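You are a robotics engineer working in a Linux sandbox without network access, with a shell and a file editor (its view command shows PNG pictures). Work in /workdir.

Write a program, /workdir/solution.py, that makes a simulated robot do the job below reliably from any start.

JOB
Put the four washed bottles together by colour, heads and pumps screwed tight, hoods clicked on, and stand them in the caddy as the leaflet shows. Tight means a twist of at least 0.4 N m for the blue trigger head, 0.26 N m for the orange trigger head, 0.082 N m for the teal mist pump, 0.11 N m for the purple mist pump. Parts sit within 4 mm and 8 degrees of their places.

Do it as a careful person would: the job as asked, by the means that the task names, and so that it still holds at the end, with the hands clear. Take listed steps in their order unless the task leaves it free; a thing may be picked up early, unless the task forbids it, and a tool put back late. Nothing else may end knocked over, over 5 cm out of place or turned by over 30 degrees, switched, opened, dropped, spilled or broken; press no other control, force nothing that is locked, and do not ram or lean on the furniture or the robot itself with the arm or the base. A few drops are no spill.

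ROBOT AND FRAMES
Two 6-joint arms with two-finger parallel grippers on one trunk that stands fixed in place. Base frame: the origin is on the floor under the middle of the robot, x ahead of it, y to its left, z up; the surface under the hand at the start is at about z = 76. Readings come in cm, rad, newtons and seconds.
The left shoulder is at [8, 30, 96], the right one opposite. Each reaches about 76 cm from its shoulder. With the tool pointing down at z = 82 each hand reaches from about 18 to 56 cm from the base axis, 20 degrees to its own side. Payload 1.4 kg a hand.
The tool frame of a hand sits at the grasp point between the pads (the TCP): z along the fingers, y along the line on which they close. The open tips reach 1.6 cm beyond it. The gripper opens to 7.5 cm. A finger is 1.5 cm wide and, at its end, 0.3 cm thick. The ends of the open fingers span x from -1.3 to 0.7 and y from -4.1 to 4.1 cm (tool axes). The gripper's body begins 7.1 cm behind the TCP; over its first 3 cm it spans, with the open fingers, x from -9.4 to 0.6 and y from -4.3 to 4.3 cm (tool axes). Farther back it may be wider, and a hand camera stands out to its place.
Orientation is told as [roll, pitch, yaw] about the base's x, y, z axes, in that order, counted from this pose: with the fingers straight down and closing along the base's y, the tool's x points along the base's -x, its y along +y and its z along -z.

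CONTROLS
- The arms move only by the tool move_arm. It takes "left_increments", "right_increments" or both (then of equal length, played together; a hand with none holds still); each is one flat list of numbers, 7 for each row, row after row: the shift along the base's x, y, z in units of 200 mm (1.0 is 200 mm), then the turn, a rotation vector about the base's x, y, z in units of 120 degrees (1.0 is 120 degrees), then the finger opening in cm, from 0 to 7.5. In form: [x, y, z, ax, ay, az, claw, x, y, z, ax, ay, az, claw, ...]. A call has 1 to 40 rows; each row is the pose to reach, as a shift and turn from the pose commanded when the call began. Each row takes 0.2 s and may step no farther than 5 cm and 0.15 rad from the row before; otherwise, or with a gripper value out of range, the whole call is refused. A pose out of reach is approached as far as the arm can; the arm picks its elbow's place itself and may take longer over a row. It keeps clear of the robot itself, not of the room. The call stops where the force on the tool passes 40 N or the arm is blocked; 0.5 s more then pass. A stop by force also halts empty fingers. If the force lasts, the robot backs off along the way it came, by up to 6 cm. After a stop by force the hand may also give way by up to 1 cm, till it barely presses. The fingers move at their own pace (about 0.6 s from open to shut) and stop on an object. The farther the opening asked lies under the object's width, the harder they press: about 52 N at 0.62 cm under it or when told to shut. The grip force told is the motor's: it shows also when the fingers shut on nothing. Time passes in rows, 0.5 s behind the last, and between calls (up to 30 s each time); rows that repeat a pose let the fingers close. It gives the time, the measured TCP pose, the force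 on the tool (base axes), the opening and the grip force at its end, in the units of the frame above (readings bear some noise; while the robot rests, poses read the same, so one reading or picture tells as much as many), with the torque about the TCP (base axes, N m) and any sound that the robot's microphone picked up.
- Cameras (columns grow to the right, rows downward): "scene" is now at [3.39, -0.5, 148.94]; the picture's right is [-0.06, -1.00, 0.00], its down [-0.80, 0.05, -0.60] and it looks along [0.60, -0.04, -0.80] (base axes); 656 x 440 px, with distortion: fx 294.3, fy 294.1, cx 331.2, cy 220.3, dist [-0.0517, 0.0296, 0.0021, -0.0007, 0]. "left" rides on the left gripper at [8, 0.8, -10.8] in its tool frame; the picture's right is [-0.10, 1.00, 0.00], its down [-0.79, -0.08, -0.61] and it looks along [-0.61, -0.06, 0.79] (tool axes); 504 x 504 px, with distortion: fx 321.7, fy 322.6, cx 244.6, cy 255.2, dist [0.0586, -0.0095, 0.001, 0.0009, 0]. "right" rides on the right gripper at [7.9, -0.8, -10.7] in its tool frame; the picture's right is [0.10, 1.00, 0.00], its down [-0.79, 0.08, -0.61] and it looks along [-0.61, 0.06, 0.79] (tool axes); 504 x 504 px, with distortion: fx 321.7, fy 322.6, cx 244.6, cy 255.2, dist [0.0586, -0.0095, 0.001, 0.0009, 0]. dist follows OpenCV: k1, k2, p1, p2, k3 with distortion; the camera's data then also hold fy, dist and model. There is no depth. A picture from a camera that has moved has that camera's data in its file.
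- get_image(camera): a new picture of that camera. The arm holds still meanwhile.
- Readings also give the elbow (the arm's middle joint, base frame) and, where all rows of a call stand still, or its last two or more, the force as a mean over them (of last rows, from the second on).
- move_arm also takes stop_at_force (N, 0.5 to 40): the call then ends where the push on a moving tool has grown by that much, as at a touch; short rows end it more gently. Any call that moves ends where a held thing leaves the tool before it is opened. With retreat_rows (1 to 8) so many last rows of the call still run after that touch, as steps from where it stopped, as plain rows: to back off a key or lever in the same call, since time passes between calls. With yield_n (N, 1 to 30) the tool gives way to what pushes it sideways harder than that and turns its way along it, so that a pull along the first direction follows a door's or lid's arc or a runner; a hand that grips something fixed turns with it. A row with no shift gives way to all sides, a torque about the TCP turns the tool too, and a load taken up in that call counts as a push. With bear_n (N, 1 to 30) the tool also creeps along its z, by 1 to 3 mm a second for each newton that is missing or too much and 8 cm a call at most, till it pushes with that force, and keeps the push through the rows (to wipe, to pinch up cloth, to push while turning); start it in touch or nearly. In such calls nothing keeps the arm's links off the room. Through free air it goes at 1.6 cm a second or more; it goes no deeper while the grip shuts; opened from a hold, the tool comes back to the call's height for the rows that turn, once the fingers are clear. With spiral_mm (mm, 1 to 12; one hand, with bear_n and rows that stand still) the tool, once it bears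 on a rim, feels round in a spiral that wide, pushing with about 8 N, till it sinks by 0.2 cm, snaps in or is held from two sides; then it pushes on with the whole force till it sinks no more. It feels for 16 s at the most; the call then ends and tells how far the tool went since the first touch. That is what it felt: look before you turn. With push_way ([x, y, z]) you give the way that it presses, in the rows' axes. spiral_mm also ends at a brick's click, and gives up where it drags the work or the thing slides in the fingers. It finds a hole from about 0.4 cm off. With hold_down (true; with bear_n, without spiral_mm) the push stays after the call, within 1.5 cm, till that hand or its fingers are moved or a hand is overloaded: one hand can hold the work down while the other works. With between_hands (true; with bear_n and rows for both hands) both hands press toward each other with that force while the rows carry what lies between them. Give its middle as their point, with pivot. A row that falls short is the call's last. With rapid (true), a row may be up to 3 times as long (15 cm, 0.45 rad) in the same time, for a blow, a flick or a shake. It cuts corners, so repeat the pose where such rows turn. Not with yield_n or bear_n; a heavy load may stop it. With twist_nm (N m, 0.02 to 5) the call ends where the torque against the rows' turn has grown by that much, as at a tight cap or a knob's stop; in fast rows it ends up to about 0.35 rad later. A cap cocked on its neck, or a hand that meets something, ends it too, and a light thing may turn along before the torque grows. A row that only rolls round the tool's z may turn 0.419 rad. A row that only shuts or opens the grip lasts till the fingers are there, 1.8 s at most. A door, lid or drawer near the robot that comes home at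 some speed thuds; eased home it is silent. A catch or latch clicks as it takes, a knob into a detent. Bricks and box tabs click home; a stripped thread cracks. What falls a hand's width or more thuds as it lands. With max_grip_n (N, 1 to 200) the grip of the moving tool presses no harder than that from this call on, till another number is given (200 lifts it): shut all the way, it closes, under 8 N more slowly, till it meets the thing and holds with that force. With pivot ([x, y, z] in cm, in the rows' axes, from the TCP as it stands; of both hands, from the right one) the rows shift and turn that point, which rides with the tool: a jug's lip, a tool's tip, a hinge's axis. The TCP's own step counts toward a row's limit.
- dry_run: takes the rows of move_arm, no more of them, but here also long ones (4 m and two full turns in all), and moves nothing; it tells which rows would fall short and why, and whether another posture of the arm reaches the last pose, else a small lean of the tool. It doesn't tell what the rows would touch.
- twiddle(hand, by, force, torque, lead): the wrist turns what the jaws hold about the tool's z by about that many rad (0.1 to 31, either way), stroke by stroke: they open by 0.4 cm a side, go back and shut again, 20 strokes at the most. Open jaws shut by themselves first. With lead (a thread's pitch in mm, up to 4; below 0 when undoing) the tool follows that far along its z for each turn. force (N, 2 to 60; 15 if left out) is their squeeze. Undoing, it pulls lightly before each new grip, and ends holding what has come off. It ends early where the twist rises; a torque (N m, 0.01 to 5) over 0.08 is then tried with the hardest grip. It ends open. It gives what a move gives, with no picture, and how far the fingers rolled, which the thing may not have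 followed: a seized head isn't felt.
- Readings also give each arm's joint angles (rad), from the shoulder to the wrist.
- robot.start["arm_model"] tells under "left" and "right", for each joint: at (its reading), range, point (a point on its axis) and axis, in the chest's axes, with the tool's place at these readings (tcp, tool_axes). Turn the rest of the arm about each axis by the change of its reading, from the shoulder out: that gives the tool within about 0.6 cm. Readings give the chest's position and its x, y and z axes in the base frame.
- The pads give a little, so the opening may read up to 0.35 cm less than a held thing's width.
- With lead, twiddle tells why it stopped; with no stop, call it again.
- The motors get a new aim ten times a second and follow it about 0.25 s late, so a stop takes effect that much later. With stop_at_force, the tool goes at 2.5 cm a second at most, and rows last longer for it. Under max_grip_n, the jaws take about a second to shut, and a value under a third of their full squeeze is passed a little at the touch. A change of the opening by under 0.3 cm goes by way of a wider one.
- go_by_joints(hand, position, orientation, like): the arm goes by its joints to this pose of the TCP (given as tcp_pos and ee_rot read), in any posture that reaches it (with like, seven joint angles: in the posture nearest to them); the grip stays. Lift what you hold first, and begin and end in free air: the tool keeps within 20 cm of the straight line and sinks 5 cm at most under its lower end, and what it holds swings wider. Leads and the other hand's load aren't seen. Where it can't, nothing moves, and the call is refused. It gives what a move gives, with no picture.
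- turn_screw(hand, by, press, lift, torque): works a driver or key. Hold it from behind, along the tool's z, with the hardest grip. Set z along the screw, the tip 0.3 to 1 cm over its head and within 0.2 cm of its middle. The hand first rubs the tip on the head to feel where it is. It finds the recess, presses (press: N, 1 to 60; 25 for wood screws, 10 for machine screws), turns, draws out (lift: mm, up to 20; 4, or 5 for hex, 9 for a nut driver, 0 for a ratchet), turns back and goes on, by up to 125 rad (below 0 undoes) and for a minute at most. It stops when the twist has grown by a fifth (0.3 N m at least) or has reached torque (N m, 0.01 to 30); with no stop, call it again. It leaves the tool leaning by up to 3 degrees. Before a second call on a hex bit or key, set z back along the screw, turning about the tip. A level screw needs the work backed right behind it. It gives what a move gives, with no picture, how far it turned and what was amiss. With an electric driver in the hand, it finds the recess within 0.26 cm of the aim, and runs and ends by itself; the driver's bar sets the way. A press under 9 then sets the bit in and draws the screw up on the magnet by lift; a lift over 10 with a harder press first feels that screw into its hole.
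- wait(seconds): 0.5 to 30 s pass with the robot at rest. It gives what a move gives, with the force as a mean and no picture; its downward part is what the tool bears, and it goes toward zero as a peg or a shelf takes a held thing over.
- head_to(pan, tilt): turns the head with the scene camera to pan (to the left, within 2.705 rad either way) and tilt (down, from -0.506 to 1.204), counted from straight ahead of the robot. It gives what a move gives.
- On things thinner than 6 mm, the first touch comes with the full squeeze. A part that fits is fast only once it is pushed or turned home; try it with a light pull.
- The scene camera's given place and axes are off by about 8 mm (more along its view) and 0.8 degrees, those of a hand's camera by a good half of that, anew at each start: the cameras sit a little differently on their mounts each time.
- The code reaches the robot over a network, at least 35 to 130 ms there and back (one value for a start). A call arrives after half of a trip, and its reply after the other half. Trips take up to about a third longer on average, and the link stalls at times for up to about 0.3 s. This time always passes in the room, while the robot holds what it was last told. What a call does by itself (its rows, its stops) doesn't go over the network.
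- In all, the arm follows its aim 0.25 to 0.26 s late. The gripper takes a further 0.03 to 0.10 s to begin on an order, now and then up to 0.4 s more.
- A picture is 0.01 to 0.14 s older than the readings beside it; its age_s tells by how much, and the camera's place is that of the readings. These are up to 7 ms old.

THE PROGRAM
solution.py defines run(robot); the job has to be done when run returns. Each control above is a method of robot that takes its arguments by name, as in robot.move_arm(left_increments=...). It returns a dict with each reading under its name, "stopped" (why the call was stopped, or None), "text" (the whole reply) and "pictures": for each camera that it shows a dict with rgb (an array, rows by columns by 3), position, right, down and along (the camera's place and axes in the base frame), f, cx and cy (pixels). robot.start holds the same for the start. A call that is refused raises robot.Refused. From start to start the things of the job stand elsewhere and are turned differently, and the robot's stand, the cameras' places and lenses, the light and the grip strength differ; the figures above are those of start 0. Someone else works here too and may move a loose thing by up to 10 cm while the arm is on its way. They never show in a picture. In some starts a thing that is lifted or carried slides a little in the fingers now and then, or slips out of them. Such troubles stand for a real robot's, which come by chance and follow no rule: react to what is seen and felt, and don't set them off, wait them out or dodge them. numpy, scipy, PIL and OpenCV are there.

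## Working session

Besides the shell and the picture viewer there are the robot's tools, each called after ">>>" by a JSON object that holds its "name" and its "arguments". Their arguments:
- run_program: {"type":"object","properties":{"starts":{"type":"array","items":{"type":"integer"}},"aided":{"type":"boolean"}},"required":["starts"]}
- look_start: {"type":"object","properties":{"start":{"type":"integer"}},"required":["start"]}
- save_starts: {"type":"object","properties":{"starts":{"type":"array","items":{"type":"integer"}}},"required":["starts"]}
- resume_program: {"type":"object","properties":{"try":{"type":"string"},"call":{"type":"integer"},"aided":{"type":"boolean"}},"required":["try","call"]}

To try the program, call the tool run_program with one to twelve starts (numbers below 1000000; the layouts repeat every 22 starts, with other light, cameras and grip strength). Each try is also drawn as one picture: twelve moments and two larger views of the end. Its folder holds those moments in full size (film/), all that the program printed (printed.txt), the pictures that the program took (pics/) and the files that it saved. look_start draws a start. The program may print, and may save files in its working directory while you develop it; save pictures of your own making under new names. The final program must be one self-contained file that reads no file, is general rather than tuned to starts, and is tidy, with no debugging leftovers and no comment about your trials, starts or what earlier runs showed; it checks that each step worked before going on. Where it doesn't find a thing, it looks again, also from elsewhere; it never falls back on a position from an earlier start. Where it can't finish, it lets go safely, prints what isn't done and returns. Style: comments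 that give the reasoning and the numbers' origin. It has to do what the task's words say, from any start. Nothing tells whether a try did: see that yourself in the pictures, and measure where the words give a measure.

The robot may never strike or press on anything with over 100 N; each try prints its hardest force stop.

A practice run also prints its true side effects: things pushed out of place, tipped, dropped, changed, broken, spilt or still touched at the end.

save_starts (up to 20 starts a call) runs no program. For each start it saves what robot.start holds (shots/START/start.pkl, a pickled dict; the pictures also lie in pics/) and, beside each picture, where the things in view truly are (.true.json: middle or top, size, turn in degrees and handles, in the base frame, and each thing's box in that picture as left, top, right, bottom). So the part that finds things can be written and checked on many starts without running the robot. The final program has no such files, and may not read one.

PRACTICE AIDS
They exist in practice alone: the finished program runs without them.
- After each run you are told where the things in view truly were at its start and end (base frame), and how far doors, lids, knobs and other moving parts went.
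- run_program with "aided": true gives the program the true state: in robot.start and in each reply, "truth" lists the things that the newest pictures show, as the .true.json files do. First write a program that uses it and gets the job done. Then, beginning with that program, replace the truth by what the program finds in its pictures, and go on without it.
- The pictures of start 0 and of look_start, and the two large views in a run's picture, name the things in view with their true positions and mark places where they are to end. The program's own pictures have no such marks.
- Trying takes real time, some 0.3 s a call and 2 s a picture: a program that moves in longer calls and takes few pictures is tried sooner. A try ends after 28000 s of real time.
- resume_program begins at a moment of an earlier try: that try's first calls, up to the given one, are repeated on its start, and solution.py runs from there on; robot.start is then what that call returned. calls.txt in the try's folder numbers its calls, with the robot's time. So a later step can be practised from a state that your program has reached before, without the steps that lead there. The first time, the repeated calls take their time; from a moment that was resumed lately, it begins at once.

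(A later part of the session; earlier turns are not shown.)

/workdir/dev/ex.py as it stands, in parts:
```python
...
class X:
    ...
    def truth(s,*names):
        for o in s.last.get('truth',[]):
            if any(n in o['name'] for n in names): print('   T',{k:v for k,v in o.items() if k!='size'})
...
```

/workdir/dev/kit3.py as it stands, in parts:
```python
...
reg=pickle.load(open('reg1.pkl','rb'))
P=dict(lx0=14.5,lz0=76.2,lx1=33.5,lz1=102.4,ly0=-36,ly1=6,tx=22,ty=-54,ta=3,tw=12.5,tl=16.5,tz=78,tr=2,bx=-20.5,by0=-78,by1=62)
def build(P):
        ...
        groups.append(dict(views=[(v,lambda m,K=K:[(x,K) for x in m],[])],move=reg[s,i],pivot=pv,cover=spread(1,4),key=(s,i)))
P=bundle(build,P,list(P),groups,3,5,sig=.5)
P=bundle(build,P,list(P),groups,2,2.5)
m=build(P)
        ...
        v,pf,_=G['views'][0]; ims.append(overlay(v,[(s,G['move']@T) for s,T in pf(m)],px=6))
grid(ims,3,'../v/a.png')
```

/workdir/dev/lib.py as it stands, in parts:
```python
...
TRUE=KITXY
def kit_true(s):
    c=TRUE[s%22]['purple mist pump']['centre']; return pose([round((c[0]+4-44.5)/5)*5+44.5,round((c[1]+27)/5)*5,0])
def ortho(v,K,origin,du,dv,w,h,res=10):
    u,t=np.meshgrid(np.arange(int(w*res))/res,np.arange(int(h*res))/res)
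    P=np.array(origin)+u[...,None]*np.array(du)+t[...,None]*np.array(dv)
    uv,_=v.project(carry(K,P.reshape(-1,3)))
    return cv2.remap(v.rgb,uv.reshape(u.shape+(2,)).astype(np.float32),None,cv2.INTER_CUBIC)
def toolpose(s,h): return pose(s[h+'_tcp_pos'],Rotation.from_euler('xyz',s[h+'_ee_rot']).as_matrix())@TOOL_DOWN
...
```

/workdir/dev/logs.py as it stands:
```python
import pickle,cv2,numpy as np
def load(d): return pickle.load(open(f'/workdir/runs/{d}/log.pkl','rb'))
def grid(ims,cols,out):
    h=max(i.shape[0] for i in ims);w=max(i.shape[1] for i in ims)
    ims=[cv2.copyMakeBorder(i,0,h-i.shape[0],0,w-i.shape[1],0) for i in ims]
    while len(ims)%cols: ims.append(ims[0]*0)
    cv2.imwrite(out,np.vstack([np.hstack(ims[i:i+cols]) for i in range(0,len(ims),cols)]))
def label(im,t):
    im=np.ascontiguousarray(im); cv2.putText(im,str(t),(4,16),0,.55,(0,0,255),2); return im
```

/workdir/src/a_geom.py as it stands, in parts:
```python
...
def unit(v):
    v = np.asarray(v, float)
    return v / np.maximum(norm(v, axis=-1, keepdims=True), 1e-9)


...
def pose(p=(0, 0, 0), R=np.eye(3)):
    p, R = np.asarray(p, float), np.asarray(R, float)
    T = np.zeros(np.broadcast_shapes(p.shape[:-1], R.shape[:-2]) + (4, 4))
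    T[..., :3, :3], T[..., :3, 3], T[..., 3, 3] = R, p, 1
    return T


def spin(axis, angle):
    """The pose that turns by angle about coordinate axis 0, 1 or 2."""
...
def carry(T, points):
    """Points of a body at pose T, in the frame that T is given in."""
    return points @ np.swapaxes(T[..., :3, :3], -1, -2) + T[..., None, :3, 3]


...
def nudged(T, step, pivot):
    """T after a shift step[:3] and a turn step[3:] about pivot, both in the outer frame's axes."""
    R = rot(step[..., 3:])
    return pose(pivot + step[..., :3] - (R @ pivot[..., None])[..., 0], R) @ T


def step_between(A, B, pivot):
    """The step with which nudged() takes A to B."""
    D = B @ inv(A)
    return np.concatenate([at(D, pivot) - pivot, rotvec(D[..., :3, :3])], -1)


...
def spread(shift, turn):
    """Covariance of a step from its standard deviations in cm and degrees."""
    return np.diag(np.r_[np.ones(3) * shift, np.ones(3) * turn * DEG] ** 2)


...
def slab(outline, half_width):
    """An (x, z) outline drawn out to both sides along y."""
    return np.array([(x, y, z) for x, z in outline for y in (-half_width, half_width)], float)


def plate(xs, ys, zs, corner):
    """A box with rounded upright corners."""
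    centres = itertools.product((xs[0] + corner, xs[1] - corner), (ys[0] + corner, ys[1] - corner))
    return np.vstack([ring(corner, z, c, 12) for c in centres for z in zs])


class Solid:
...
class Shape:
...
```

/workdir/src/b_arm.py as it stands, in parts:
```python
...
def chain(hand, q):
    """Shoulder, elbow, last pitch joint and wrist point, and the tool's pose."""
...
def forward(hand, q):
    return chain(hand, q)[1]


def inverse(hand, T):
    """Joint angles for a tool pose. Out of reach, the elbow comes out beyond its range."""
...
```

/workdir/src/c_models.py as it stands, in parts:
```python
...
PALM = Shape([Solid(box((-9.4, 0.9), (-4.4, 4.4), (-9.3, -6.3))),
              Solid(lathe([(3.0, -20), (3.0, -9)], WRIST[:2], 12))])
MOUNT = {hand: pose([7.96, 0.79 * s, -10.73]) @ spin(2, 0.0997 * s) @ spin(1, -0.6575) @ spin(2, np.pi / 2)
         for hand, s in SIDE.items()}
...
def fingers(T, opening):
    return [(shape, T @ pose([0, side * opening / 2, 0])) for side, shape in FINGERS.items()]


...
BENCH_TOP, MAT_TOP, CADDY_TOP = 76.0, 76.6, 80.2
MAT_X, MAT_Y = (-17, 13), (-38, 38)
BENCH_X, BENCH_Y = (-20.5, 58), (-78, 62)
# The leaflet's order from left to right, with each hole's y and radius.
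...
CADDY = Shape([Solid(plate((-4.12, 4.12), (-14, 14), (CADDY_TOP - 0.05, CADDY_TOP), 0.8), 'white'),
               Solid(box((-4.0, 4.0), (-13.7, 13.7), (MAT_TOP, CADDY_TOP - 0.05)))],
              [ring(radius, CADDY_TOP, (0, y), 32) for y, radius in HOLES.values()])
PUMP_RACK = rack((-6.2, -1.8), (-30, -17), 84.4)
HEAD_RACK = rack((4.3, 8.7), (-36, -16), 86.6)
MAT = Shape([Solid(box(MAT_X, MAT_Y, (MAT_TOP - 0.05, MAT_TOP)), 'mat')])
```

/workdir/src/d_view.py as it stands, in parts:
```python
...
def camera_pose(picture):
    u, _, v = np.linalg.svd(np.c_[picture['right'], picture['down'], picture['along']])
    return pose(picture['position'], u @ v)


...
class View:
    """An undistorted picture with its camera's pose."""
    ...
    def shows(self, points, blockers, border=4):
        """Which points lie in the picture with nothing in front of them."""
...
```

View /workdir/v/a.png

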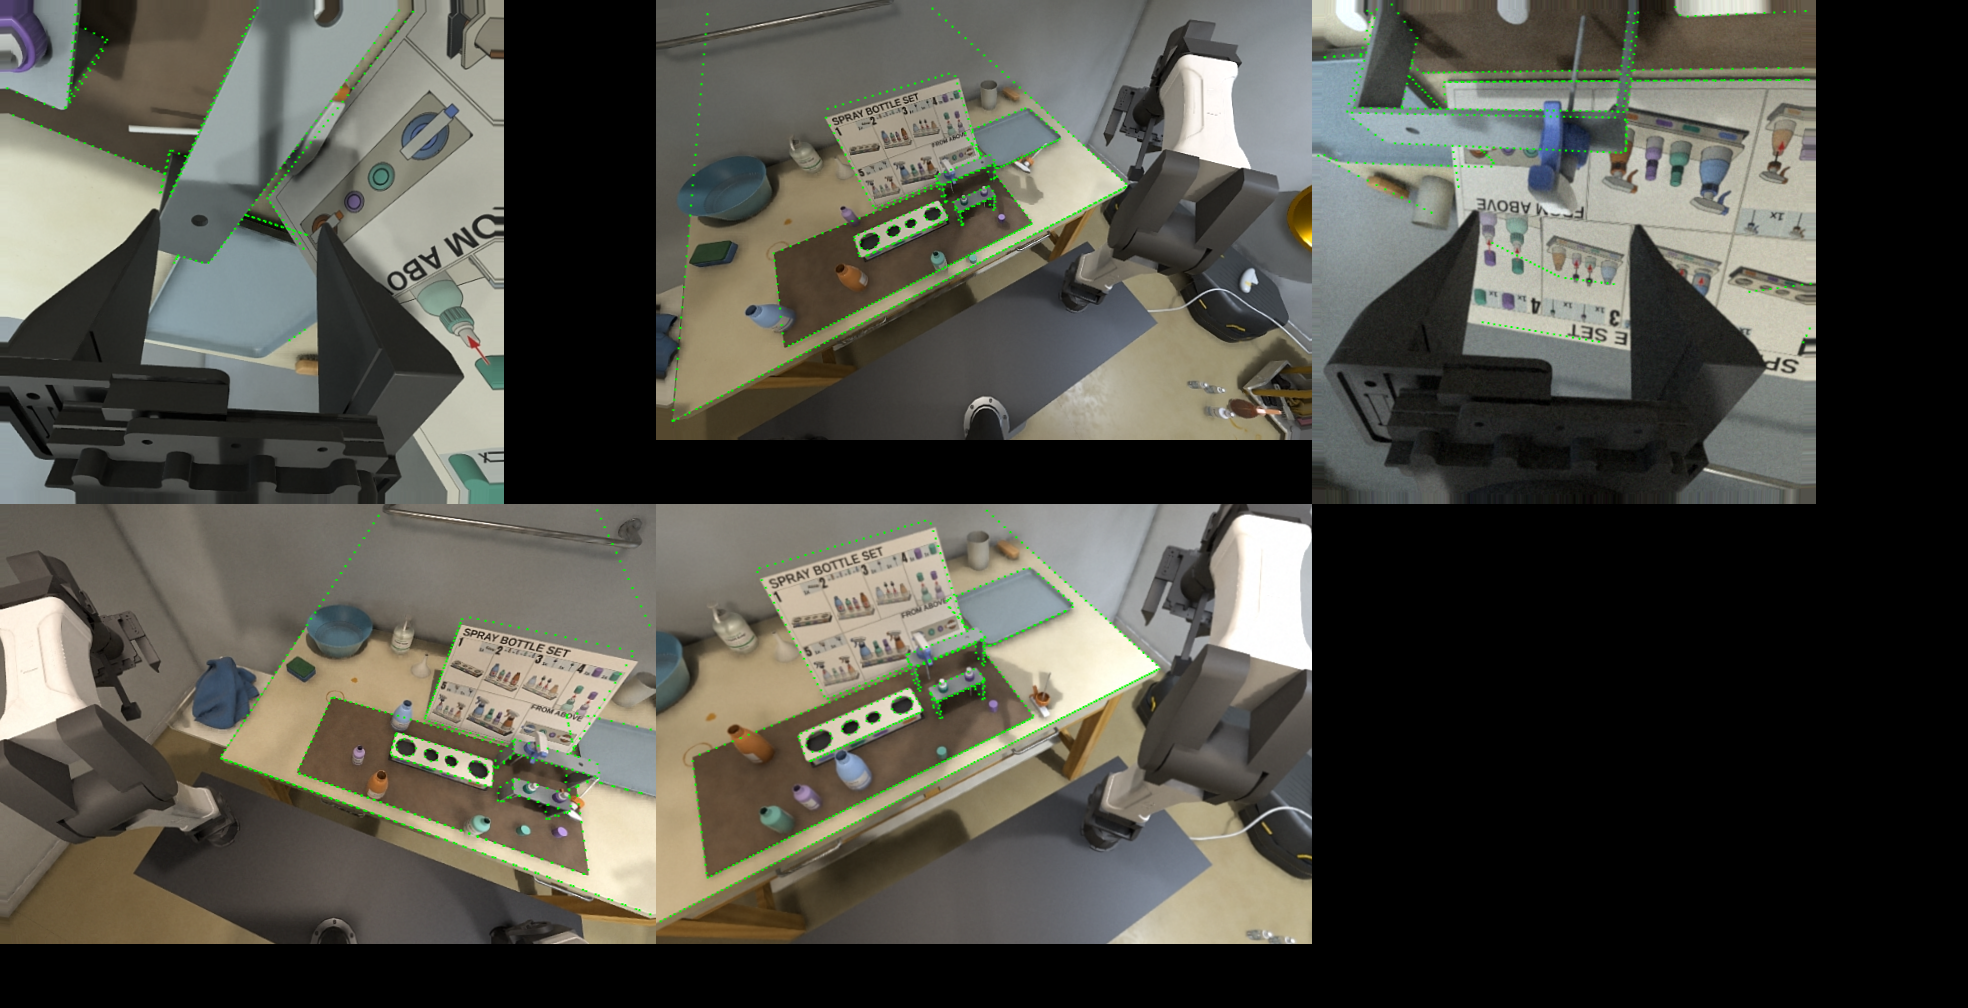

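```bash
cd /workdir/dev; sed -i 's/lx0=14.5,lz0=76.2,lx1=33.5,lz1=102.4/lx0=14.3,lz0=76.7,lx1=29,lz1=102.4/; s/^P=bundle(build,P,list(P),groups,3,5,sig=.5)/P=bundle(build,P,["lx1","lz1","lx0","lz0"],groups,3,7,sig=.5)/; s/^P=bundle(build,P,list(P),groups,2,2.5)/P=bundle(build,P,["lx1","lz1","lx0","lz0"],groups,2,2.5)/' kit3.py; python kit3.py | tail -1
cat > err2.py <<'E'
from lib import *
data,mounts=pickle.load(open('err.pkl','rb'))
def jac(h,q):
    T=forward(h,q); return np.array([step_between(T,forward(h,q+1e-4*e),T[:3,3])/1e-4 for e in np.eye(6)]).T
for (s,h),D in data.items():
    print(s,h)
    for d in D:
        e=step_between(d['T'],d['Tt'],d['T'][:3,3]); J=jac(h,d['q']); d['e']=e; d['J']=J
        if s in(13,7): print('  q',d['q'],'e',e*[1,1,1,57,57,57],'dq',np.linalg.solve(J,e)*57.3,np.sign(d['dq']).astype(int))
pickle.dump((data,mounts),open('err.pkl','wb'))
E
python err2.py | grep -v '^[0-9]* [lr]XX'
```

```text
lx1=29.33±0.05 lz1=102.713±0.03 lx0=14.309±0.01 lz0=76.683±0.02
2 left
2 right
7 left
  q [0.65 0.72 0.96 1.14 1.55 1.99] e [-0.18 -0.31 -0.04  1.65 -1.81 -1.52] dq [ 1.    0.03 -0.2  -0.23  2.13 -1.27] [ 1  1 -1  1 -1  1]
  q [0.78 0.69 1.04 0.99 1.7  0.19] e [ 0.04 -0.13 -0.07  1.67 -2.2  -1.1 ] dq [ 1.   -0.3   0.92 -1.16  2.45 -1.25] [ 1 -1  1 -1  1 -1]
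  q [0.44 0.63 1.12 1.04 1.17 1.55] e [-0.07 -0.23 -0.22  2.1  -2.01 -0.88] dq [ 1.01 -0.21 -0.09 -0.29  2.65 -0.89] [-1 -1  1  1 -1  1]
  q [0.36 0.97 0.66 1.42 1.07 1.86] e [-0.12 -0.3  -0.2   1.72 -2.09 -1.47] dq [ 0.9  -0.41  0.27 -0.78  2.29 -0.91] [-1  1 -1  1 -1  1]
  q [ 0.98  0.97  0.58  1.4   1.92 -1.79] e [-0.05 -0.69  0.26  1.75 -1.74 -1.44] dq [ 1.07  2.52 -4.48  2.15  2.32 -0.87] [ 1 -1 -1 -1  1 -1]
  q [0.53 0.7  1.02 1.16 1.39 1.83] e [-0.11 -0.26 -0.05  1.74 -1.95 -1.47] dq [ 0.99 -0.14 -0.17 -0.29  2.3  -1.12] [-1 -1  1 -1 -1  1]
  q [0.57 0.41 1.41 0.88 1.42 1.48] e [-0.18 -0.17 -0.21  2.16 -2.24 -0.75] dq [ 1.29 -0.51  0.63 -0.71  2.98 -0.84] [ 1 -1  1 -1  1 -1]
  q [ 0.76  0.54  1.21  0.98  1.53 -2.01] e [-0.02 -0.45  0.23  1.84 -1.85 -1.03] dq [ 1.13  0.58 -1.04  0.43  2.44 -0.96] [ 1  1 -1  1  1 -1]
7 right
  q [ 1.03  0.36  1.82  0.98  2.36 -1.69] e [-0.13 -0.05  0.34  0.08 -1.41 -0.45] dq [ 0.43 -0.23  0.24  0.11  1.15  1.3 ] [ 1  1  1 -1  1 -1]
  q [0.24 0.74 0.88 1.39 1.52 0.69] e [ 0.07 -0.04  0.11 -1.03 -0.52 -0.84] dq [ 0.33 -0.25  0.01 -0.06  1.28  1.01] [-1  1 -1  1 -1  1]
  q [0.07 0.6  1.07 1.38 1.36 1.99] e [ 0.09  0.03 -0.02 -1.24  0.24 -0.58] dq [ 0.51  0.42 -1.04  0.75  1.33  0.99] [-1 -1  1 -1 -1  1]
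  q [ 0.58  0.6   1.08  1.39  1.86 -1.45] e [ 0.02  0.02  0.29 -0.61 -0.61 -0.84] dq [ 0.31  0.43 -1.06  0.77  0.93  1.14] [ 1  1  1  1  1 -1]
  q [ 0.7   0.51  1.35  1.3   1.97 -1.69] e [-0.01  0.07  0.28 -0.52 -0.73 -0.64] dq [ 0.38  0.3  -0.72  0.64  0.85  1.14] [ 1 -1  1 -1  1 -1]
  q [ 0.44  0.59  1.18  1.26  1.65 -1.76] e [-0.01 -0.14  0.29 -0.87 -0.37 -1.05] dq [ 0.26  0.19 -0.74  0.68  1.09  1.21] [-1  1 -1 -1 -1 -1]
12 left
12 right
13 left
  q [0.55 0.5  1.3  1.03 1.68 1.81] e [ 0.19  0.41 -0.27  0.67  1.19  3.52] dq [-0.11  1.   -1.37  2.12  1.    3.3 ] [ 1  1 -1  1  1  1]
  q [ 0.25  0.51  1.29  1.07  1.1  -1.21] e [-0.4   0.45 -0.17  0.82  3.55  3.19] dq [-0.27  1.54 -2.53  3.21  0.7   3.19] [-1  1 -1  1 -1 -1]
  q [0.59 0.84 0.69 1.46 1.72 1.75] e [ 0.28  0.58 -0.24  1.02  0.72  3.71] dq [-0.34  1.51 -2.46  2.6   0.99  3.31] [ 1  1 -1  1  1  1]
  q [ 0.61  0.58  1.17  1.18  1.51 -1.97] e [-0.03  1.   -0.39  1.65  2.11  4.03] dq [-0.52  1.84 -2.7   3.34  0.88  3.43] [ 1 -1  1 -1 -1 -1]
  q [ 0.74  0.57  1.17  1.17  1.72 -1.55] e [-0.08  0.78 -0.3   1.17  1.48  3.71] dq [-0.42  1.81 -2.63  3.22  0.65  3.28] [ 1 -1 -1 -1  1  1]
13 right
  q [ 0.56  0.74  0.88  1.41  1.56 -1.8 ] e [ 0.06 -0.34 -0.24 -1.89  2.33  0.22] dq [-0.28  3.86 -6.48  5.61  0.31 -0.54] [ 1  1 -1  1 -1 -1]
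  q [ 0.67  0.68  0.98  1.37  1.74 -1.69] e [ 0.12 -0.45 -0.12 -1.97  1.96  0.06] dq [-0.44  2.84 -4.7   4.54  0.28 -0.53] [ 1 -1  1 -1  1  1]
  q [0.27 0.25 1.68 0.79 1.29 0.93] e [-0.13 -0.29 -0.38 -1.06  1.71  0.01] dq [-0.17  1.19 -1.36  2.22  0.43 -0.41] [-1 -1  1 -1 -1  1]
  q [ 0.62 -0.09  2.07  0.6   1.74  1.71] e [ 0.05 -0.54 -0.74 -2.11  1.22 -0.32] dq [-0.33  1.19 -0.64  1.59  0.85 -0.55] [ 1 -1  1 -1  1  1]
  q [0.21 0.73 0.92 1.38 1.25 1.96] e [ 0.09 -0.32 -0.22 -1.18  2.23 -0.17] dq [-0.18  3.2  -5.63  4.9   0.69 -0.1 ] [-1  1 -1  1 -1  1]
  q [ 0.74  0.4   1.4   1.02  1.93 -0.58] e [ 0.05 -0.54 -0.19 -2.19  1.46 -0.09] dq [-0.38  1.55 -1.88  2.72  0.51 -0.51] [ 1 -1  1 -1  1 -1]
  q [ 0.2   0.31  1.54  1.06  1.16 -1.83] e [ 0.01 -0.38 -0.28 -0.79  2.67 -0.22] dq [-0.45  2.43 -3.33  3.81  0.17 -0.3 ] [-1 -1  1  1 -1 -1]
  q [0.41 0.28 1.74 0.46 2.08 0.49] e [ 0.02 -0.17 -0.53 -1.22  1.76  0.26] dq [-0.13  1.45 -1.44  1.78  0.1  -0.66] [ 1 -1  1 -1  1  1]
  q [ 0.29  0.44  1.39  0.8   1.6  -0.65] e [-0.14 -0.16 -0.37 -0.91  2.4  -0.04] dq [-0.07  2.01 -2.92  3.49  0.15 -0.12] [-1  1 -1  1 -1 -1]
  q [-0.01  0.64  1.13  1.12  1.36  1.35] e [-0.03  0.04 -0.24  0.01  2.57  0.06] dq [ 0.05  2.73 -4.39  4.24  0.01 -0.01] [-1  1 -1  1 -1  1]
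  q [0.24 0.26 1.74 0.48 1.75 0.39] e [-0.12 -0.2  -0.58 -0.58  1.87  0.19] dq [-0.24  1.29 -1.2   1.81 -0.17 -0.42] [ 1 -1  1 -1  1 -1]
15 left
15 right
20 left
20 right
```

```bash
cd /workdir/dev; cat > err3.py <<'E'
from lib import *
from scipy.optimize import minimize
data,mounts=pickle.load(open('err.pkl','rb'))
def grav(h,q):
    j,T=chain(h,q); J=np.zeros(6)
    def U(q):
        j,T=chain(h,q); return 1.4*(j[0,2]+j[1,2])/2+1.0*(j[1,2]+j[2,2])/2+.45*(j[2,2]+j[3,2])/2+.4*j[3,2]+.7*at(T,[-3.8,0,-10])[2]
    return np.array([(U(q+1e-4*e)-U(q))/1e-4 for e in np.eye(6)])*.0981
def feats(h,d):
    J=d['J']*DEG; R=d['T'][:3,:3]; Z=np.zeros((3,3)); q=d['q']; g=grav(h,q)
    Jr=J.copy(); Jr[:3]=0; Jp=J-Jr; Jw=Jr.copy()
    F={'jo_full':J,'jo_rot03':Jr[:,:4],'jo_rot45':Jr[:,4:],'jo_pos':Jp,'tool_p':np.r_[R,Z],'tool_r':np.r_[Z,R]*DEG,'base_p':np.r_[np.eye(3),Z],'base_r':np.r_[Z,np.eye(3)]*DEG,
     'grav':J*g,'grav_r':Jr*g,'grav_p':Jp*g,'back':J*np.sign(d['dq']),'back_r':Jr*np.sign(d['dq']),'gsign':J*np.tanh(g*5),'gsign_r':Jr*np.tanh(g*5),'sin':np.c_[J*np.sin(q),J*np.cos(q)],'sin_r':np.c_[Jr*np.sin(q),Jr*np.cos(q)],'lin':J*(q-[.5,.5,1.3,1,1.57,0]),
     'lin_p':np.kron(np.r_[np.eye(3),Z],(d['T'][:3,3]-[45,10*SIDE[h],100])/20)}
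    return F
sets=[]
for (s,h),D in data.items():
    Fs=[feats(h,d) for d in D]; y=np.concatenate([d['e'] for d in D]); n=len(D)
    Ks={k:(lambda A:A@A.T)(np.vstack([f[k] for f in Fs])) for k in Fs[0]}
    from scipy.linalg import block_diag
    Ks['white_p']=np.kron(np.eye(n),np.diag([1,1,1,0,0,0.])); Ks['white_r']=np.kron(np.eye(n),np.diag([0,0,0,1,1,1.]))*DEG**2
    Ks['white_j']=block_diag(*[d['J']@d['J'].T*DEG**2 for d in D])
    Ks['meas']=block_diag(*[np.linalg.inv(d['W']+np.linalg.inv(spread(1,3))) for d in D])
    sets.append((y,Ks,n))
names=list(sets[0][1])
def nll(x,names):
    t=0;g=np.zeros(len(x))
    for y,Ks,n in sets:
        K=sum(np.exp(2*a)*Ks[k] for a,k in zip(x,names))+1e-9*np.eye(len(y)); Ki=np.linalg.inv(K); a=Ki@y
        t+=.5*y@a+.5*np.linalg.slogdet(K)[1]; M=Ki-np.outer(a,a)
        g+=[np.exp(2*b)*np.sum(M*Ks[k]) for b,k in zip(x,names)]
    return t,g
def fit(names):
    r=minimize(nll,np.full(len(names),-1.5),args=(names,),jac=True,method='L-BFGS-B',bounds=[(-7,2)]*len(names))
    E=[]
    for y,Ks,n in sets:
        Ki=np.linalg.inv(sum(np.exp(2*a)*Ks[k] for a,k in zip(r.x,names))+1e-9*np.eye(len(y))); a=Ki@y
        E+=[np.linalg.solve(Ki[6*i:6*i+6,6*i:6*i+6],a[6*i:6*i+6]) for i in range(n)]
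    print(round(r.fun,1),{k:round(float(np.exp(a)),3) for k,a in zip(names,r.x) if a>-5},'LOO',np.sqrt(np.mean(np.square(E),0))*[1,1,1,57,57,57])
if __name__=='__main__':
  print('raw',np.sqrt(np.mean([d['e']**2 for D in data.values() for d in D],0))*[1,1,1,57,57,57],'mean',np.mean([d['e'] for D in data.values() for d in D],0)*[1,1,1,57,57,57])
  fit(names)
  fit(['jo_full','tool_p','tool_r','white_p','white_r','meas'])
  fit(['jo_full','jo_rot03','jo_rot45','tool_p','tool_r','base_p','white_p','white_r','meas'])
E
python err3.py
```

```text
raw [0.31 0.52 0.36 1.67 2.08 1.68] mean [-0.05 -0.13 -0.03 -0.02 -0.1   0.29]
-1715.4 {'jo_full': 1.309, 'jo_rot45': 0.395, 'tool_p': 0.03, 'tool_r': 0.19, 'base_p': 0.525, 'base_r': 0.355, 'grav_r': 0.027, 'back': 0.02, 'gsign': 0.111, 'white_j': 0.107, 'meas': 1.365} LOO [0.13 0.13 0.16 0.28 0.33 0.18]
-1517.8 {'jo_full': 2.014, 'tool_p': 0.072, 'tool_r': 0.202, 'white_p': 0.195, 'white_r': 0.157, 'meas': 1.667} LOO [0.2  0.23 0.23 0.33 0.36 0.19]
-1642.6 {'jo_full': 1.137, 'jo_rot45': 0.687, 'tool_p': 0.029, 'tool_r': 0.194, 'base_p': 0.502, 'white_p': 0.119, 'white_r': 0.198, 'meas': 1.109} LOO [0.14 0.14 0.17 0.31 0.33 0.19]
```

```bash
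cd /workdir/dev; cat > t4.py <<'E'
from lib import *
np.set_printoptions(precision=3)
for s in (13,7):
  L=load(f'009_start{s}'); E=[]
  for l in L:
    h=l['cam']
    if h!='right': continue
    T=toolpose(l['state'],h); q=np.delete(l['state'][h+'_joint angles'],2); C=camera_pose(l['pic'])@inv(MOUNT[h]); F=forward(h,q)
    f=lambda A,B:step_between(np.eye(4),inv(A)@B,np.zeros(3))*[1,1,1,57,57,57]
    E.append(np.r_[f(T,C),f(T,F),f(C,F)])
  E=np.array(E); print(E.mean(0).reshape(3,6),E.std(0).reshape(3,6),sep='\n')
print(l['pic']['position'],l['pic']['right'],l['pic'].keys(),l['state']['right_tcp_pos'],l['state']['right_joint angles'])
for l in L[:8]: print(l['tag'],l['state']['left_tcp_pos'],l['state']['left_ee_rot'],l['state']['left_joint angles'],l['pic']['position'] if l['cam']=='left' else '')
E
python t4.py
```

```text
[[-0.207  0.019  0.259  0.028 -0.067  0.147]
 [-0.025 -0.009  0.013  0.019  0.001  0.018]
 [ 0.182 -0.028 -0.247 -0.009  0.068 -0.129]]
[[0.083 0.072 0.038 0.064 0.072 0.073]
 [0.023 0.028 0.022 0.062 0.059 0.049]
 [0.093 0.076 0.043 0.089 0.086 0.053]]
[[-0.006 -0.01  -0.016  0.007 -0.061  0.139]
 [-0.027 -0.001  0.013  0.008 -0.004  0.011]
 [-0.021  0.008  0.03   0.001  0.058 -0.127]]
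[[0.079 0.06  0.029 0.053 0.06  0.039]
 [0.031 0.014 0.03  0.036 0.057 0.063]
 [0.083 0.052 0.055 0.046 0.073 0.053]]
[ 53.28 -21.73 107.16] [-0.746 -0.661 -0.084] dict_keys(['position', 'right', 'down', 'along', 'f', 'cx', 'cy', 'fy', 'dist', 'model', 'age_s', 'rgb']) [49.47, -15.84, 95.65] [0.438, 0.592, 0.0, 1.175, 1.265, 1.649, -1.761]
s0 [25.5, 54.76, 107.54] [0.002, -0.639, 0.899] [-0.904, -0.202, 0.0, 1.709, 0.998, 1.569, -0.005] 
open [25.5, 54.76, 107.54] [0.002, -0.639, 0.899] [-0.904, -0.202, 0.0, 1.709, 0.998, 1.569, -0.005] [ 16.93  45.13 111.38]
shut [25.61, 54.77, 107.61] [-0.002, -0.641, 0.897] [-0.902, -0.201, 0.0, 1.703, 0.998, 1.567, -0.005] [ 16.99  45.14 111.44]
half [25.6, 54.78, 107.61] [-0.002, -0.641, 0.897] [-0.904, -0.201, 0.0, 1.703, 0.998, 1.566, -0.005] [ 16.98  45.14 111.44]
open [25.59, 54.78, 107.6] [-0.002, -0.641, 0.897] [-0.904, -0.201, 0.0, 1.703, 0.998, 1.566, -0.005] 
shut [25.59, 54.78, 107.6] [-0.002, -0.641, 0.897] [-0.904, -0.201, 0.0, 1.703, 0.998, 1.566, -0.005] 
half [25.59, 54.78, 107.6] [-0.002, -0.641, 0.897] [-0.904, -0.201, 0.0, 1.703, 0.998, 1.566, -0.005] 
s1 [25.59, 54.78, 107.6] [-0.002, -0.641, 0.897] [-0.904, -0.201, 0.0, 1.703, 0.998, 1.566, -0.005] 
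```

```bash
cd /workdir/dev; cat > t4.py <<'E'
from lib import *
data,mounts=pickle.load(open('err.pkl','rb'))
import shutil; shutil.copy('err.pkl','err_a.pkl')
for (s,h),D in data.items():
    L=load(f'009_start{s}')
    Ms=np.array([inv(d['T'])@camera_pose(L[d['i']]['pic']) for d in D]); M=pose(Ms[:,:3,3].mean(0),Rotation.from_matrix(Ms[:,:3,:3]).mean().as_matrix())
    print(s,h,M[:3,3],mounts[s,h][:3,3])
    for d in D:
        d['T']=camera_pose(L[d['i']]['pic'])@inv(M); d['e']=step_between(d['T'],d['Tt'],d['T'][:3,3])
pickle.dump((data,mounts),open('err.pkl','wb'))
E
python t4.py; python err3.py; cp err_a.pkl err.pkl
```

```text
2 left [  7.97   0.79 -10.73] [  8.44   1.12 -11.11]
2 right [  7.96  -0.77 -10.76] [  8.09  -0.57 -11.17]
7 left [  7.99   0.78 -10.68] [  7.43   0.53 -10.59]
7 right [  8.    -0.75 -10.74] [  7.36  -0.34 -10.42]
12 left [  7.96   0.8  -10.68] [  7.91   0.56 -11.52]
12 right [  7.99  -0.77 -10.74] [  7.87  -0.82 -10.02]
13 left [  7.98   0.79 -10.76] [  8.21   1.28 -11.37]
13 right [  7.75  -0.74 -10.45] [  8.45  -0.86 -11.7 ]
15 left [  7.96   0.76 -10.67] [  8.29   0.7  -10.05]
15 right [  8.02  -0.81 -10.73] [  7.16  -0.68 -10.27]
20 left [  7.99   0.78 -10.71] [  8.36   1.08 -10.86]
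20 right [  8.    -0.73 -10.72] [  7.37  -1.08 -10.64]
raw [0.31 0.52 0.36 1.67 2.11 1.68] mean [-0.08 -0.14 -0.03 -0.04 -0.14  0.3 ]
-1720.0 {'jo_full': 1.309, 'jo_rot45': 0.382, 'tool_p': 0.033, 'tool_r': 0.18, 'base_p': 0.529, 'base_r': 0.352, 'back': 0.031, 'gsign': 0.068, 'white_j': 0.104, 'meas': 1.381} LOO [0.13 0.13 0.17 0.28 0.33 0.17]
-1508.7 {'jo_full': 2.034, 'tool_p': 0.073, 'tool_r': 0.192, 'white_p': 0.196, 'white_r': 0.17, 'meas': 1.655} LOO [0.2  0.24 0.23 0.34 0.37 0.19]
-1636.8 {'jo_full': 1.151, 'jo_rot45': 0.685, 'tool_p': 0.039, 'tool_r': 0.188, 'base_p': 0.504, 'white_p': 0.119, 'white_r': 0.2, 'meas': 1.138} LOO [0.13 0.14 0.17 0.31 0.34 0.18]
```

```bash
cd /workdir; cat >> src/c_models.py <<'E'
LEAFLET = Shape([Solid(slab([(14.3, 76.7), (29.3, 102.7), (29.35, 102.65), (14.35, 76.65)], 21.1) - [0, 15, 0], 'white'),
                 Solid(slab([(14.5, 76), (29.3, 102), (33.7, 76)], 20.8) - [0, 15, 0])])
TRAY_POSE, TRAY_HALF = pose([21.7, -54.3, 0]) @ spin(2, 3 * DEG), (12.15, 16.7)
TRAY = Shape([Solid(carry(TRAY_POSE, plate((-12.15, 12.15), (-16.7, 16.7), (77.92, 77.97), 2.3)), 'tray'),
              Solid(carry(TRAY_POSE, plate((-11.7, 11.7), (-16.3, 16.3), (BENCH_TOP, 77.9), 2.3)))])
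BENCH = Shape([Solid(box(BENCH_X, BENCH_Y, (BENCH_TOP - 0.05, BENCH_TOP)), 'bench')])
HOME = np.eye(4)
LANDMARKS = [(shape, HOME) for shape in (CADDY, PUMP_RACK, HEAD_RACK, MAT, LEAFLET, TRAY, BENCH)]
E
sed -i 's/BENCH_X, BENCH_Y = (-20.5, 58)/BENCH_X, BENCH_Y = (-20.5, 51)/' src/c_models.py
cat > src/e_calib.py <<'E'


# ---------------------------------------------------------------------------------------------
# Where a hand truly is. The readings are off by degrees, mostly as if each joint's zero were
# wrong, so a Kalman filter learns those offsets from every picture that shows the furniture.
# ---------------------------------------------------------------------------------------------

class Calibration:
    """The state: joint offsets, a step of the arm's foot, a step of the tool, and the joints'
    play, which is forgotten as they move on. The spreads are those seen over many postures."""

    PLAY = 0.13 * DEG

    def __init__(self, hand, base):
        self.hand, self.base, self.mount = hand, base, MOUNT[hand]
        self.state, self.last = np.zeros(24), np.zeros(6)
        self.cover = np.diag(np.r_[[1.4 * DEG] * 4, [2 * DEG] * 2, [0.9] * 3, [0.5 * DEG] * 3,
                                   [0.06] * 3, [0.25 * DEG] * 3, [self.PLAY] * 6] ** 2)
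        # Whatever the offsets, the fingertips are read nearly right in the middle of the workspace.
        q = inverse(hand, pose([40, 25 * SIDE[hand], 88]) @ TOOL_DOWN)
        self.learn(q, self.tool(q), np.linalg.inv(spread(0.7, 30)), self.tool(q)[:3, 3])

    def frames(self, state):
        return nudged(self.base, state[6:12], at(self.base, [40, 15 * SIDE[self.hand], 90])), \
            nudged(HOME, state[12:18], np.zeros(3)), state[:6] + state[18:]

    def tool(self, q, state=None):
        foot, tip, offsets = self.frames(self.state if state is None else state)
        return foot @ forward(self.hand, q + offsets) @ tip

    def body(self, q):
        """The places of the joints and the tool's pose, for one posture or many."""
        foot, tip, offsets = self.frames(self.state)
        joints, T = chain(self.hand, q + offsets)
        return carry(foot, joints), foot @ T @ tip

    def posture(self, T):
        """The joint readings at which the tool truly is at T."""
        foot, tip, offsets = self.frames(self.state)
        return inverse(self.hand, inv(foot) @ T @ inv(tip)) - offsets

    def follow(self, q):
        keep = np.r_[np.ones(18), np.exp(-abs(q - self.last) / 0.15)]
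        self.state, self.last = self.state * keep, q
        self.cover = self.cover * np.outer(keep, keep) + np.diag((1 - keep ** 2) * self.PLAY ** 2)

    def slope(self, q, pivot):
        T = self.tool(q)
        trials = np.array([self.tool(q, self.state + 1e-4 * e) for e in np.eye(24)])
        return step_between(T, trials, pivot).T / 1e-4

    def doubt(self, q, pivot):
        """Covariance of the tool's pose, as a step about pivot."""
        slope = self.slope(q, pivot)
        return slope @ self.cover @ slope.T

    def learn(self, q, T, weight, pivot):
        slope = self.slope(q, pivot)
        gain = self.cover @ slope.T @ np.linalg.inv(weight @ slope @ self.cover @ slope.T + np.eye(6)) @ weight
        self.state = self.state + gain @ step_between(self.tool(q), T, pivot)
        self.cover = self.cover - gain @ slope @ self.cover
        self.cover = (self.cover + self.cover.T) / 2
E
cd dev; cat > regall.py <<'E'
from lib import *
CUT=[(Shape([Solid(box((-9.4,1.5),(-9,9),(-9,-5.0)))]),np.eye(4),0)]
RAIL=Shape([Solid(box((-9,1),(-12,12),(-9,-6.3)))])
def process(name,s,verbose=False):
    L=load(name); K=kit_true(s); cal={h:Calibration(h,inv(K)) for h in SIDE}; out={}
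    for h in SIDE:
        c=[l for l in L if l['cam']==h and l['state'][h+'_opening']>7.3]
        if not c: continue
        fs=[Fit([View(l['pic'],MOUNT[h])],fingers(np.eye(4),l['state'][h+'_opening']),MOUNT[h][:3,3],spread(.45,.4),CUT,3) for l in c[:3]]
        cal[h].mount=inv(max(fs,key=lambda f:f.support).move)@MOUNT[h]
    for rep in range(2):
      for i,l in enumerate(L):
        h=l['cam']
        if h=='scene':
            v=View(l['pic'],inv(K)@camera_pose(l['pic'])); f=Fit([v],LANDMARKS,v.pose[:3,3],spread(.8,.8)); out[i]=(inv(f.move)@v.pose,None,f.support,f.count); continue
        if l['tag'] in('open','shut','half'): continue
        c=cal[h]; q=inverse(h,toolpose(l['state'],h)); c.follow(q); T=c.tool(q); v=View(l['pic'],T@c.mount); I=inv(c.mount)
        v.robot=[(x,A,.15) for x,A in fingers(I,l['state'][h+'_opening'])]+[(PALM,I,.3),(RAIL,I,0)]
        cov=c.doubt(q,T[:3,3]); f=max([Fit([v],LANDMARKS,T[:3,3],cov*1.5) for k in range(3)],key=lambda f:f.support)
        e=step_between(T,inv(f.move)@T,T[:3,3])
        if f.support>.6 and f.count>60: c.learn(q,inv(f.move)@T,f.weight*.5,T[:3,3])
        if verbose and rep==0: print(i,h[0],l['tag'],e*[1,1,1,57,57,57],np.sqrt(np.diag(cov))*[1,1,1,57,57,57],round(f.support,2),f.count)
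        out[i]=(c.tool(q)@c.mount,c.tool(q),f.support,f.count)
    pickle.dump((out,{h:c.mount for h,c in cal.items()}),open(f'/workdir/runs/{name}/reg.pkl','wb'))
if __name__=='__main__':
    for n,s in [(f'009_start{s}',s) for s in (13,2,7,12,15,20)]+[('005_start0',0),('006_start3',3),('006_start13',13),('006_start14',14)]: process(n,s,n=='009_start13')
E
cat >> lib.py <<'E'
def regviews(name,s,pick=lambda l:True):
    L=load(name); out,mounts=pickle.load(open(f'/workdir/runs/{name}/reg.pkl','rb')); K=kit_true(s); R=[]
    for i,l in enumerate(L):
        if i not in out or not pick(l): continue
        v=View(l['pic'],out[i][0]); v.i,v.log,v.tool,v.name=i,l,out[i][1],name
        if l['cam']!='scene':
            I=inv(mounts[l['cam']]); v.robot=[(x,A,.15) for x,A in fingers(I,l['state'][l['cam']+'_opening'])]+[(PALM,I,.3),(Shape([Solid(box((-9,1),(-12,12),(-9,-6.3)))]),I,0)]
        v.truth={o['name']:{**o,'centre':at(inv(K),o['centre'])} for o in list(TRUE[s%22].values())+list(l.get('truth') or []) if 'centre' in o}
        R.append(v)
    return R
E
time python regall.py
```

```text
9 l kit [ 0.14  0.41 -0.3   0.71  1.01  3.62] [0.81 0.74 0.87 1.93 1.86 2.35] 0.93 371
10 l kit [ 0.1   0.08  0.12 -0.13  0.82 -0.14] [0.16 0.22 0.14 0.62 0.67 0.3 ] 0.9 572
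11 l kit [ 0.03  0.14 -0.02  0.02 -0.08  0.23] [0.17 0.16 0.21 0.3  0.32 0.24] 0.95 405
12 l kit [ 0.09  0.1  -0.09  0.28  0.24  0.22] [0.13 0.13 0.16 0.29 0.31 0.18] 0.87 521
13 l kit [-0.05 -0.09  0.01 -0.13 -0.07 -0.17] [0.08 0.11 0.07 0.21 0.19 0.19] 0.87 485
14 l blue sprayer body [ 0.25 -0.15 -0.01 -0.38 -0.36 -0.05] [0.19 0.13 0.18 0.19 0.32 0.19] 0.94 160
15 l blue sprayer body [ 0.19  0.04 -0.02 -0.6  -0.19  0.16] [0.13 0.13 0.12 0.26 0.3  0.2 ] 0.9 157
16 l teal mister body [ 0.1   0.05 -0.05  0.11 -0.08  0.08] [0.13 0.13 0.15 0.28 0.23 0.2 ] 0.89 123
17 l orange sprayer body [-0.01 -0.06 -0.04 -0.02 -0.2  -0.1 ] [0.1  0.11 0.11 0.19 0.26 0.2 ] 0.93 300
18 l orange sprayer body [ 0.01  0.12  0.07  0.19 -0.05  0.18] [0.11 0.1  0.12 0.17 0.26 0.2 ] 0.92 152
19 r kit [-0.02 -0.35 -0.11 -1.88  1.95  0.22] [0.73 0.81 0.83 1.9  1.88 2.41] 0.92 492
20 r kit [ 0.03 -0.03 -0.07 -0.06  0.09 -0.11] [0.09 0.13 0.13 0.26 0.28 0.21] 0.94 427
21 r kit [-0.05 -0.06 -0.09  0.   -0.47 -0.07] [0.23 0.19 0.25 0.52 0.62 0.33] 0.87 631
22 r kit [ 0.01 -0.16 -0.2  -0.02 -0.16 -0.08] [0.11 0.17 0.22 0.33 0.3  0.26] 0.88 697
23 r kit [ 0.15 -0.13  0.07  0.01  0.19 -0.21] [0.14 0.16 0.18 0.3  0.32 0.22] 0.91 432
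24 r kit [-0.06 -0.01 -0.07 -0.14 -0.   -0.11] [0.1  0.13 0.14 0.28 0.27 0.22] 0.89 528
25 r kit [ 0.21 -0.21  0.06  0.04 -0.   -0.19] [0.11 0.12 0.12 0.23 0.29 0.21] 0.8 551
26 r orange head [-0.19  0.2  -0.53  0.73  0.18  0.37] [0.2  0.17 0.24 0.31 0.3  0.2 ] 0.78 280
27 r blue head [ 0.05  0.21 -0.04  0.27 -0.18  0.2 ] [0.1  0.13 0.14 0.19 0.26 0.2 ] 0.82 557
28 r blue head [-0.03  0.05 -0.02  0.08  0.02 -0.06] [0.09 0.11 0.13 0.16 0.24 0.19] 0.89 490
29 r blue head [0.03 0.07 0.03 0.11 0.05 0.06] [0.08 0.13 0.13 0.17 0.25 0.19] 0.88 491
30 r blue head [-0.01  0.01 -0.01  0.15 -0.05 -0.1 ] [0.09 0.11 0.14 0.16 0.24 0.2 ] 0.83 628
real	0m28.729s
user	0m28.491s
sys	0m0.156s
```

```bash
cd /workdir/dev; cat > t5.py <<'E'
from lib import *
RUNS=[(f'009_start{s}',s) for s in (13,2,7,12,15,20)]+[('005_start0',0),('006_start3',3),('006_start13',13),('006_start14',14)]
def rect(v,c,w,h,res,z0):
    d=v.pose[:3,3]-c; side=unit(np.cross(UP,d))
    im=ortho(v,HOME,np.r_[c[:2],z0+h]-side*w/2,side,-UP,w,h,res); g=min(2.5,220/np.percentile(im,98)); im=(im*g).clip(0,255).astype(np.uint8)[...,::-1].copy()
    for k in range(h+1): cv2.line(im,(0,k*res),(12,k*res),(0,0,255),1); cv2.line(im,(w*res//2-4,k*res),(w*res//2+4,k*res),(0,0,255),1); cv2.putText(im,str(h-k),(12,k*res+4),0,.4,(0,0,255),1)
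    return im
if __name__=='__main__':
  cand={}
  for n,s in RUNS:
    for v in regviews(n,s,lambda l:l['cam']!='scene'):
        for name,o in v.truth.items():
            if not any(k in name for k in('body','hood','pump')) or o['tilt']>1 or ('pump' in name and abs(o['centre'][2]-82.6)>.1): continue
            c=o['centre']; z=o['foot_top_z']; pts=np.array([[*c[:2],z[0] if 'pump' not in name else 84.5],[*c[:2],z[1]]])
            if not v.shows(pts,[(x,T,0) for x,T in LANDMARKS],25).all(): continue
            d=v.pose[:3,3]-pts.mean(0); sc=np.hypot(*d[:2])**2/norm(d)**3*(1 if norm(d)<36 else .3)
            cand.setdefault(name,[]).append((sc,len(cand.get(name,[])),v,c,z))
            cand[name]=sorted(cand[name],key=lambda x:-x[0])[:2]
  ims=[]
  for name in sorted(cand,key=lambda n:n.split()[-1]):
    for sc,_,v,c,z in cand[name]:
        big='body' in name
        im=rect(v,c,7 if big else 4,13 if big else 5,32 if big else 56,z[0] if 'pump' not in name else 83.4); d=v.pose[:3,3]-c
        ims.append(label(im,f'{v.name[4:]}#{v.i} el{np.degrees(np.arcsin(d[2]/norm(d))):.0f}'))
  grid(ims,8,'../v/a.png')
E
python t5.py
```

```text
Traceback (most recent call last):
  File "/workdir/dev/t5.py", line 13, in <module>
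    if not any(k in name for k in('body','hood','pump')) or o['tilt']>1 or ('pump' in name and abs(o['centre'][2]-82.6)>.1): continue
                                                            ~^^^^^^^^
KeyError: 'tilt'
```

View /workdir/v/a.png

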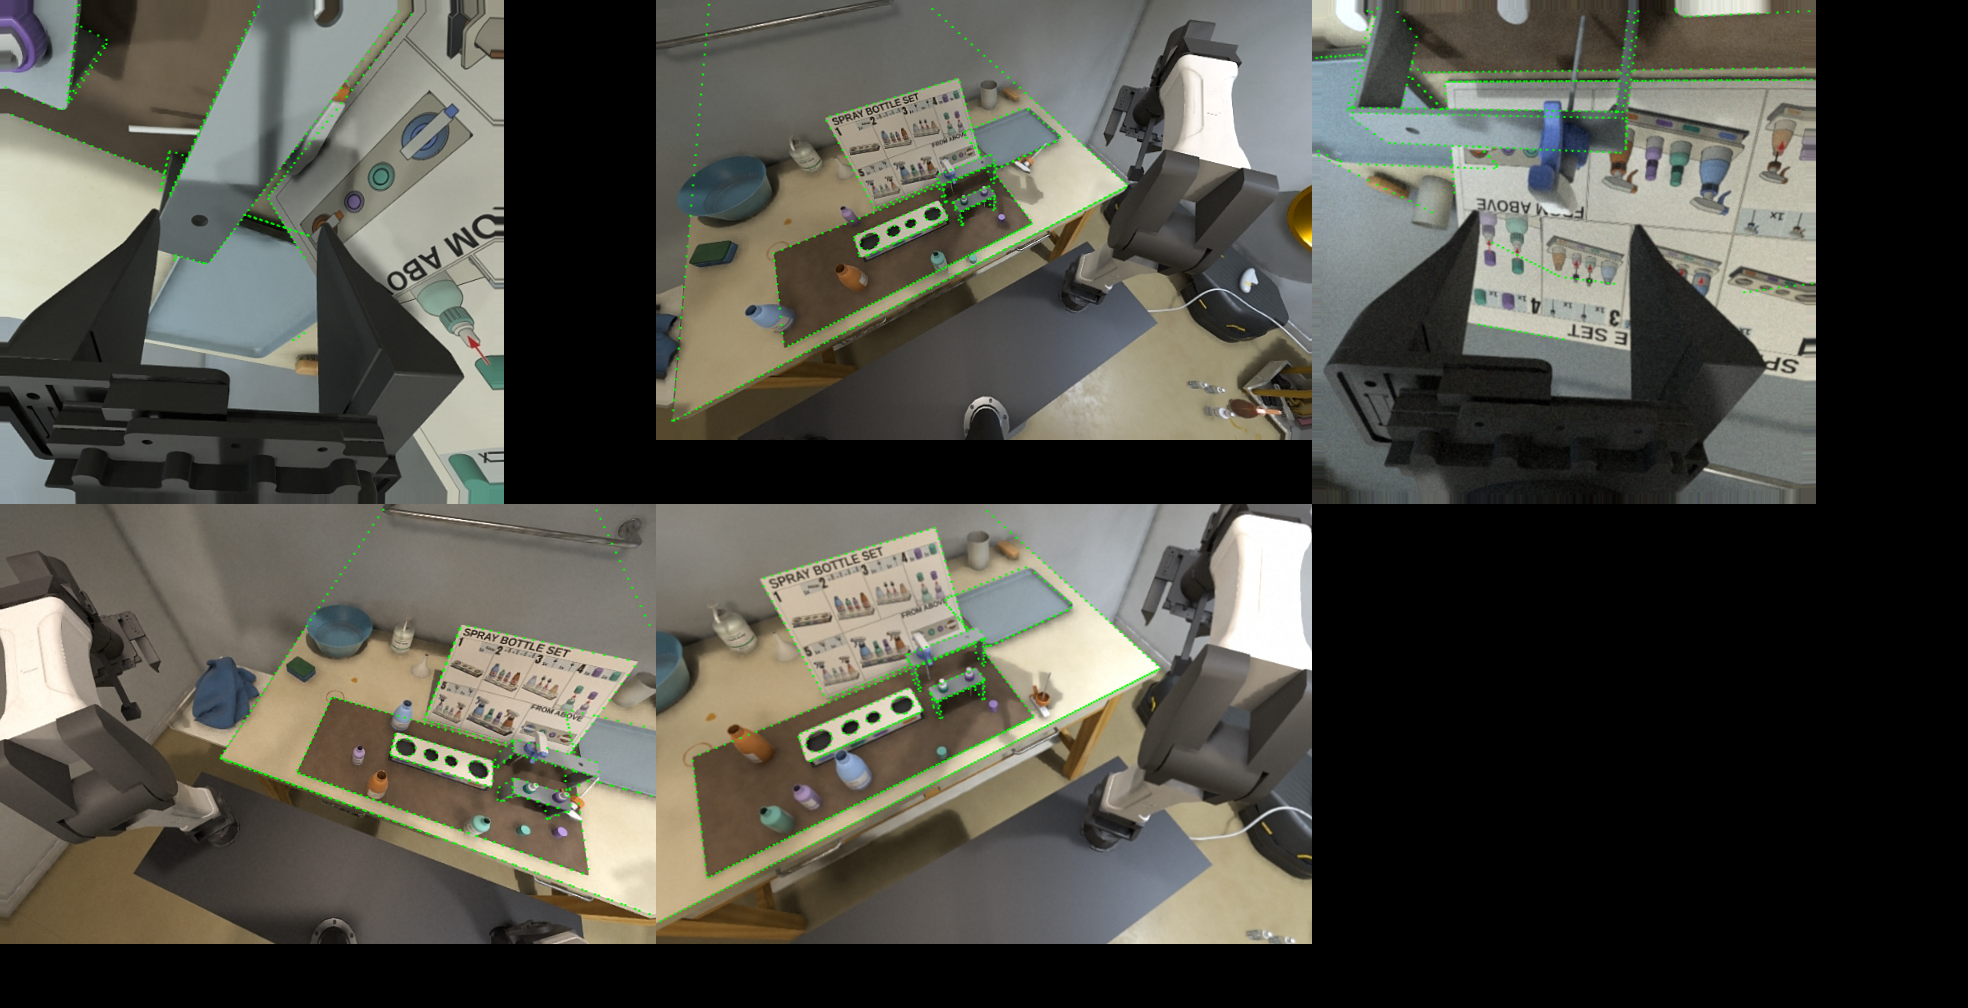

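```bash
cd /workdir/dev; sed -i "s/or o\['tilt'\]>1/or o.get('tilt',9)>1/" t5.py; rm ../v/a.png; python t5.py
```

```text
(no output)
```

View /workdir/v/a.png

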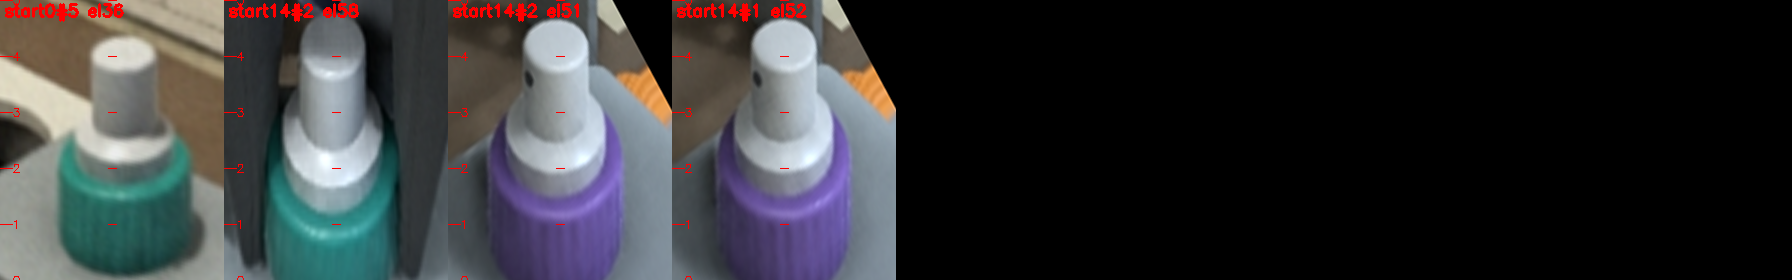

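```bash
cd /workdir/dev; sed -i "s/z\[0\] if 'pump' not in name else 84.5/z[0]+1 if 'pump' not in name else 84.5/; s/for k in('body','hood','pump'))/for k in('body','hood'))/" t5.py; rm ../v/a.png; python t5.py
```

```text
(no output)
```

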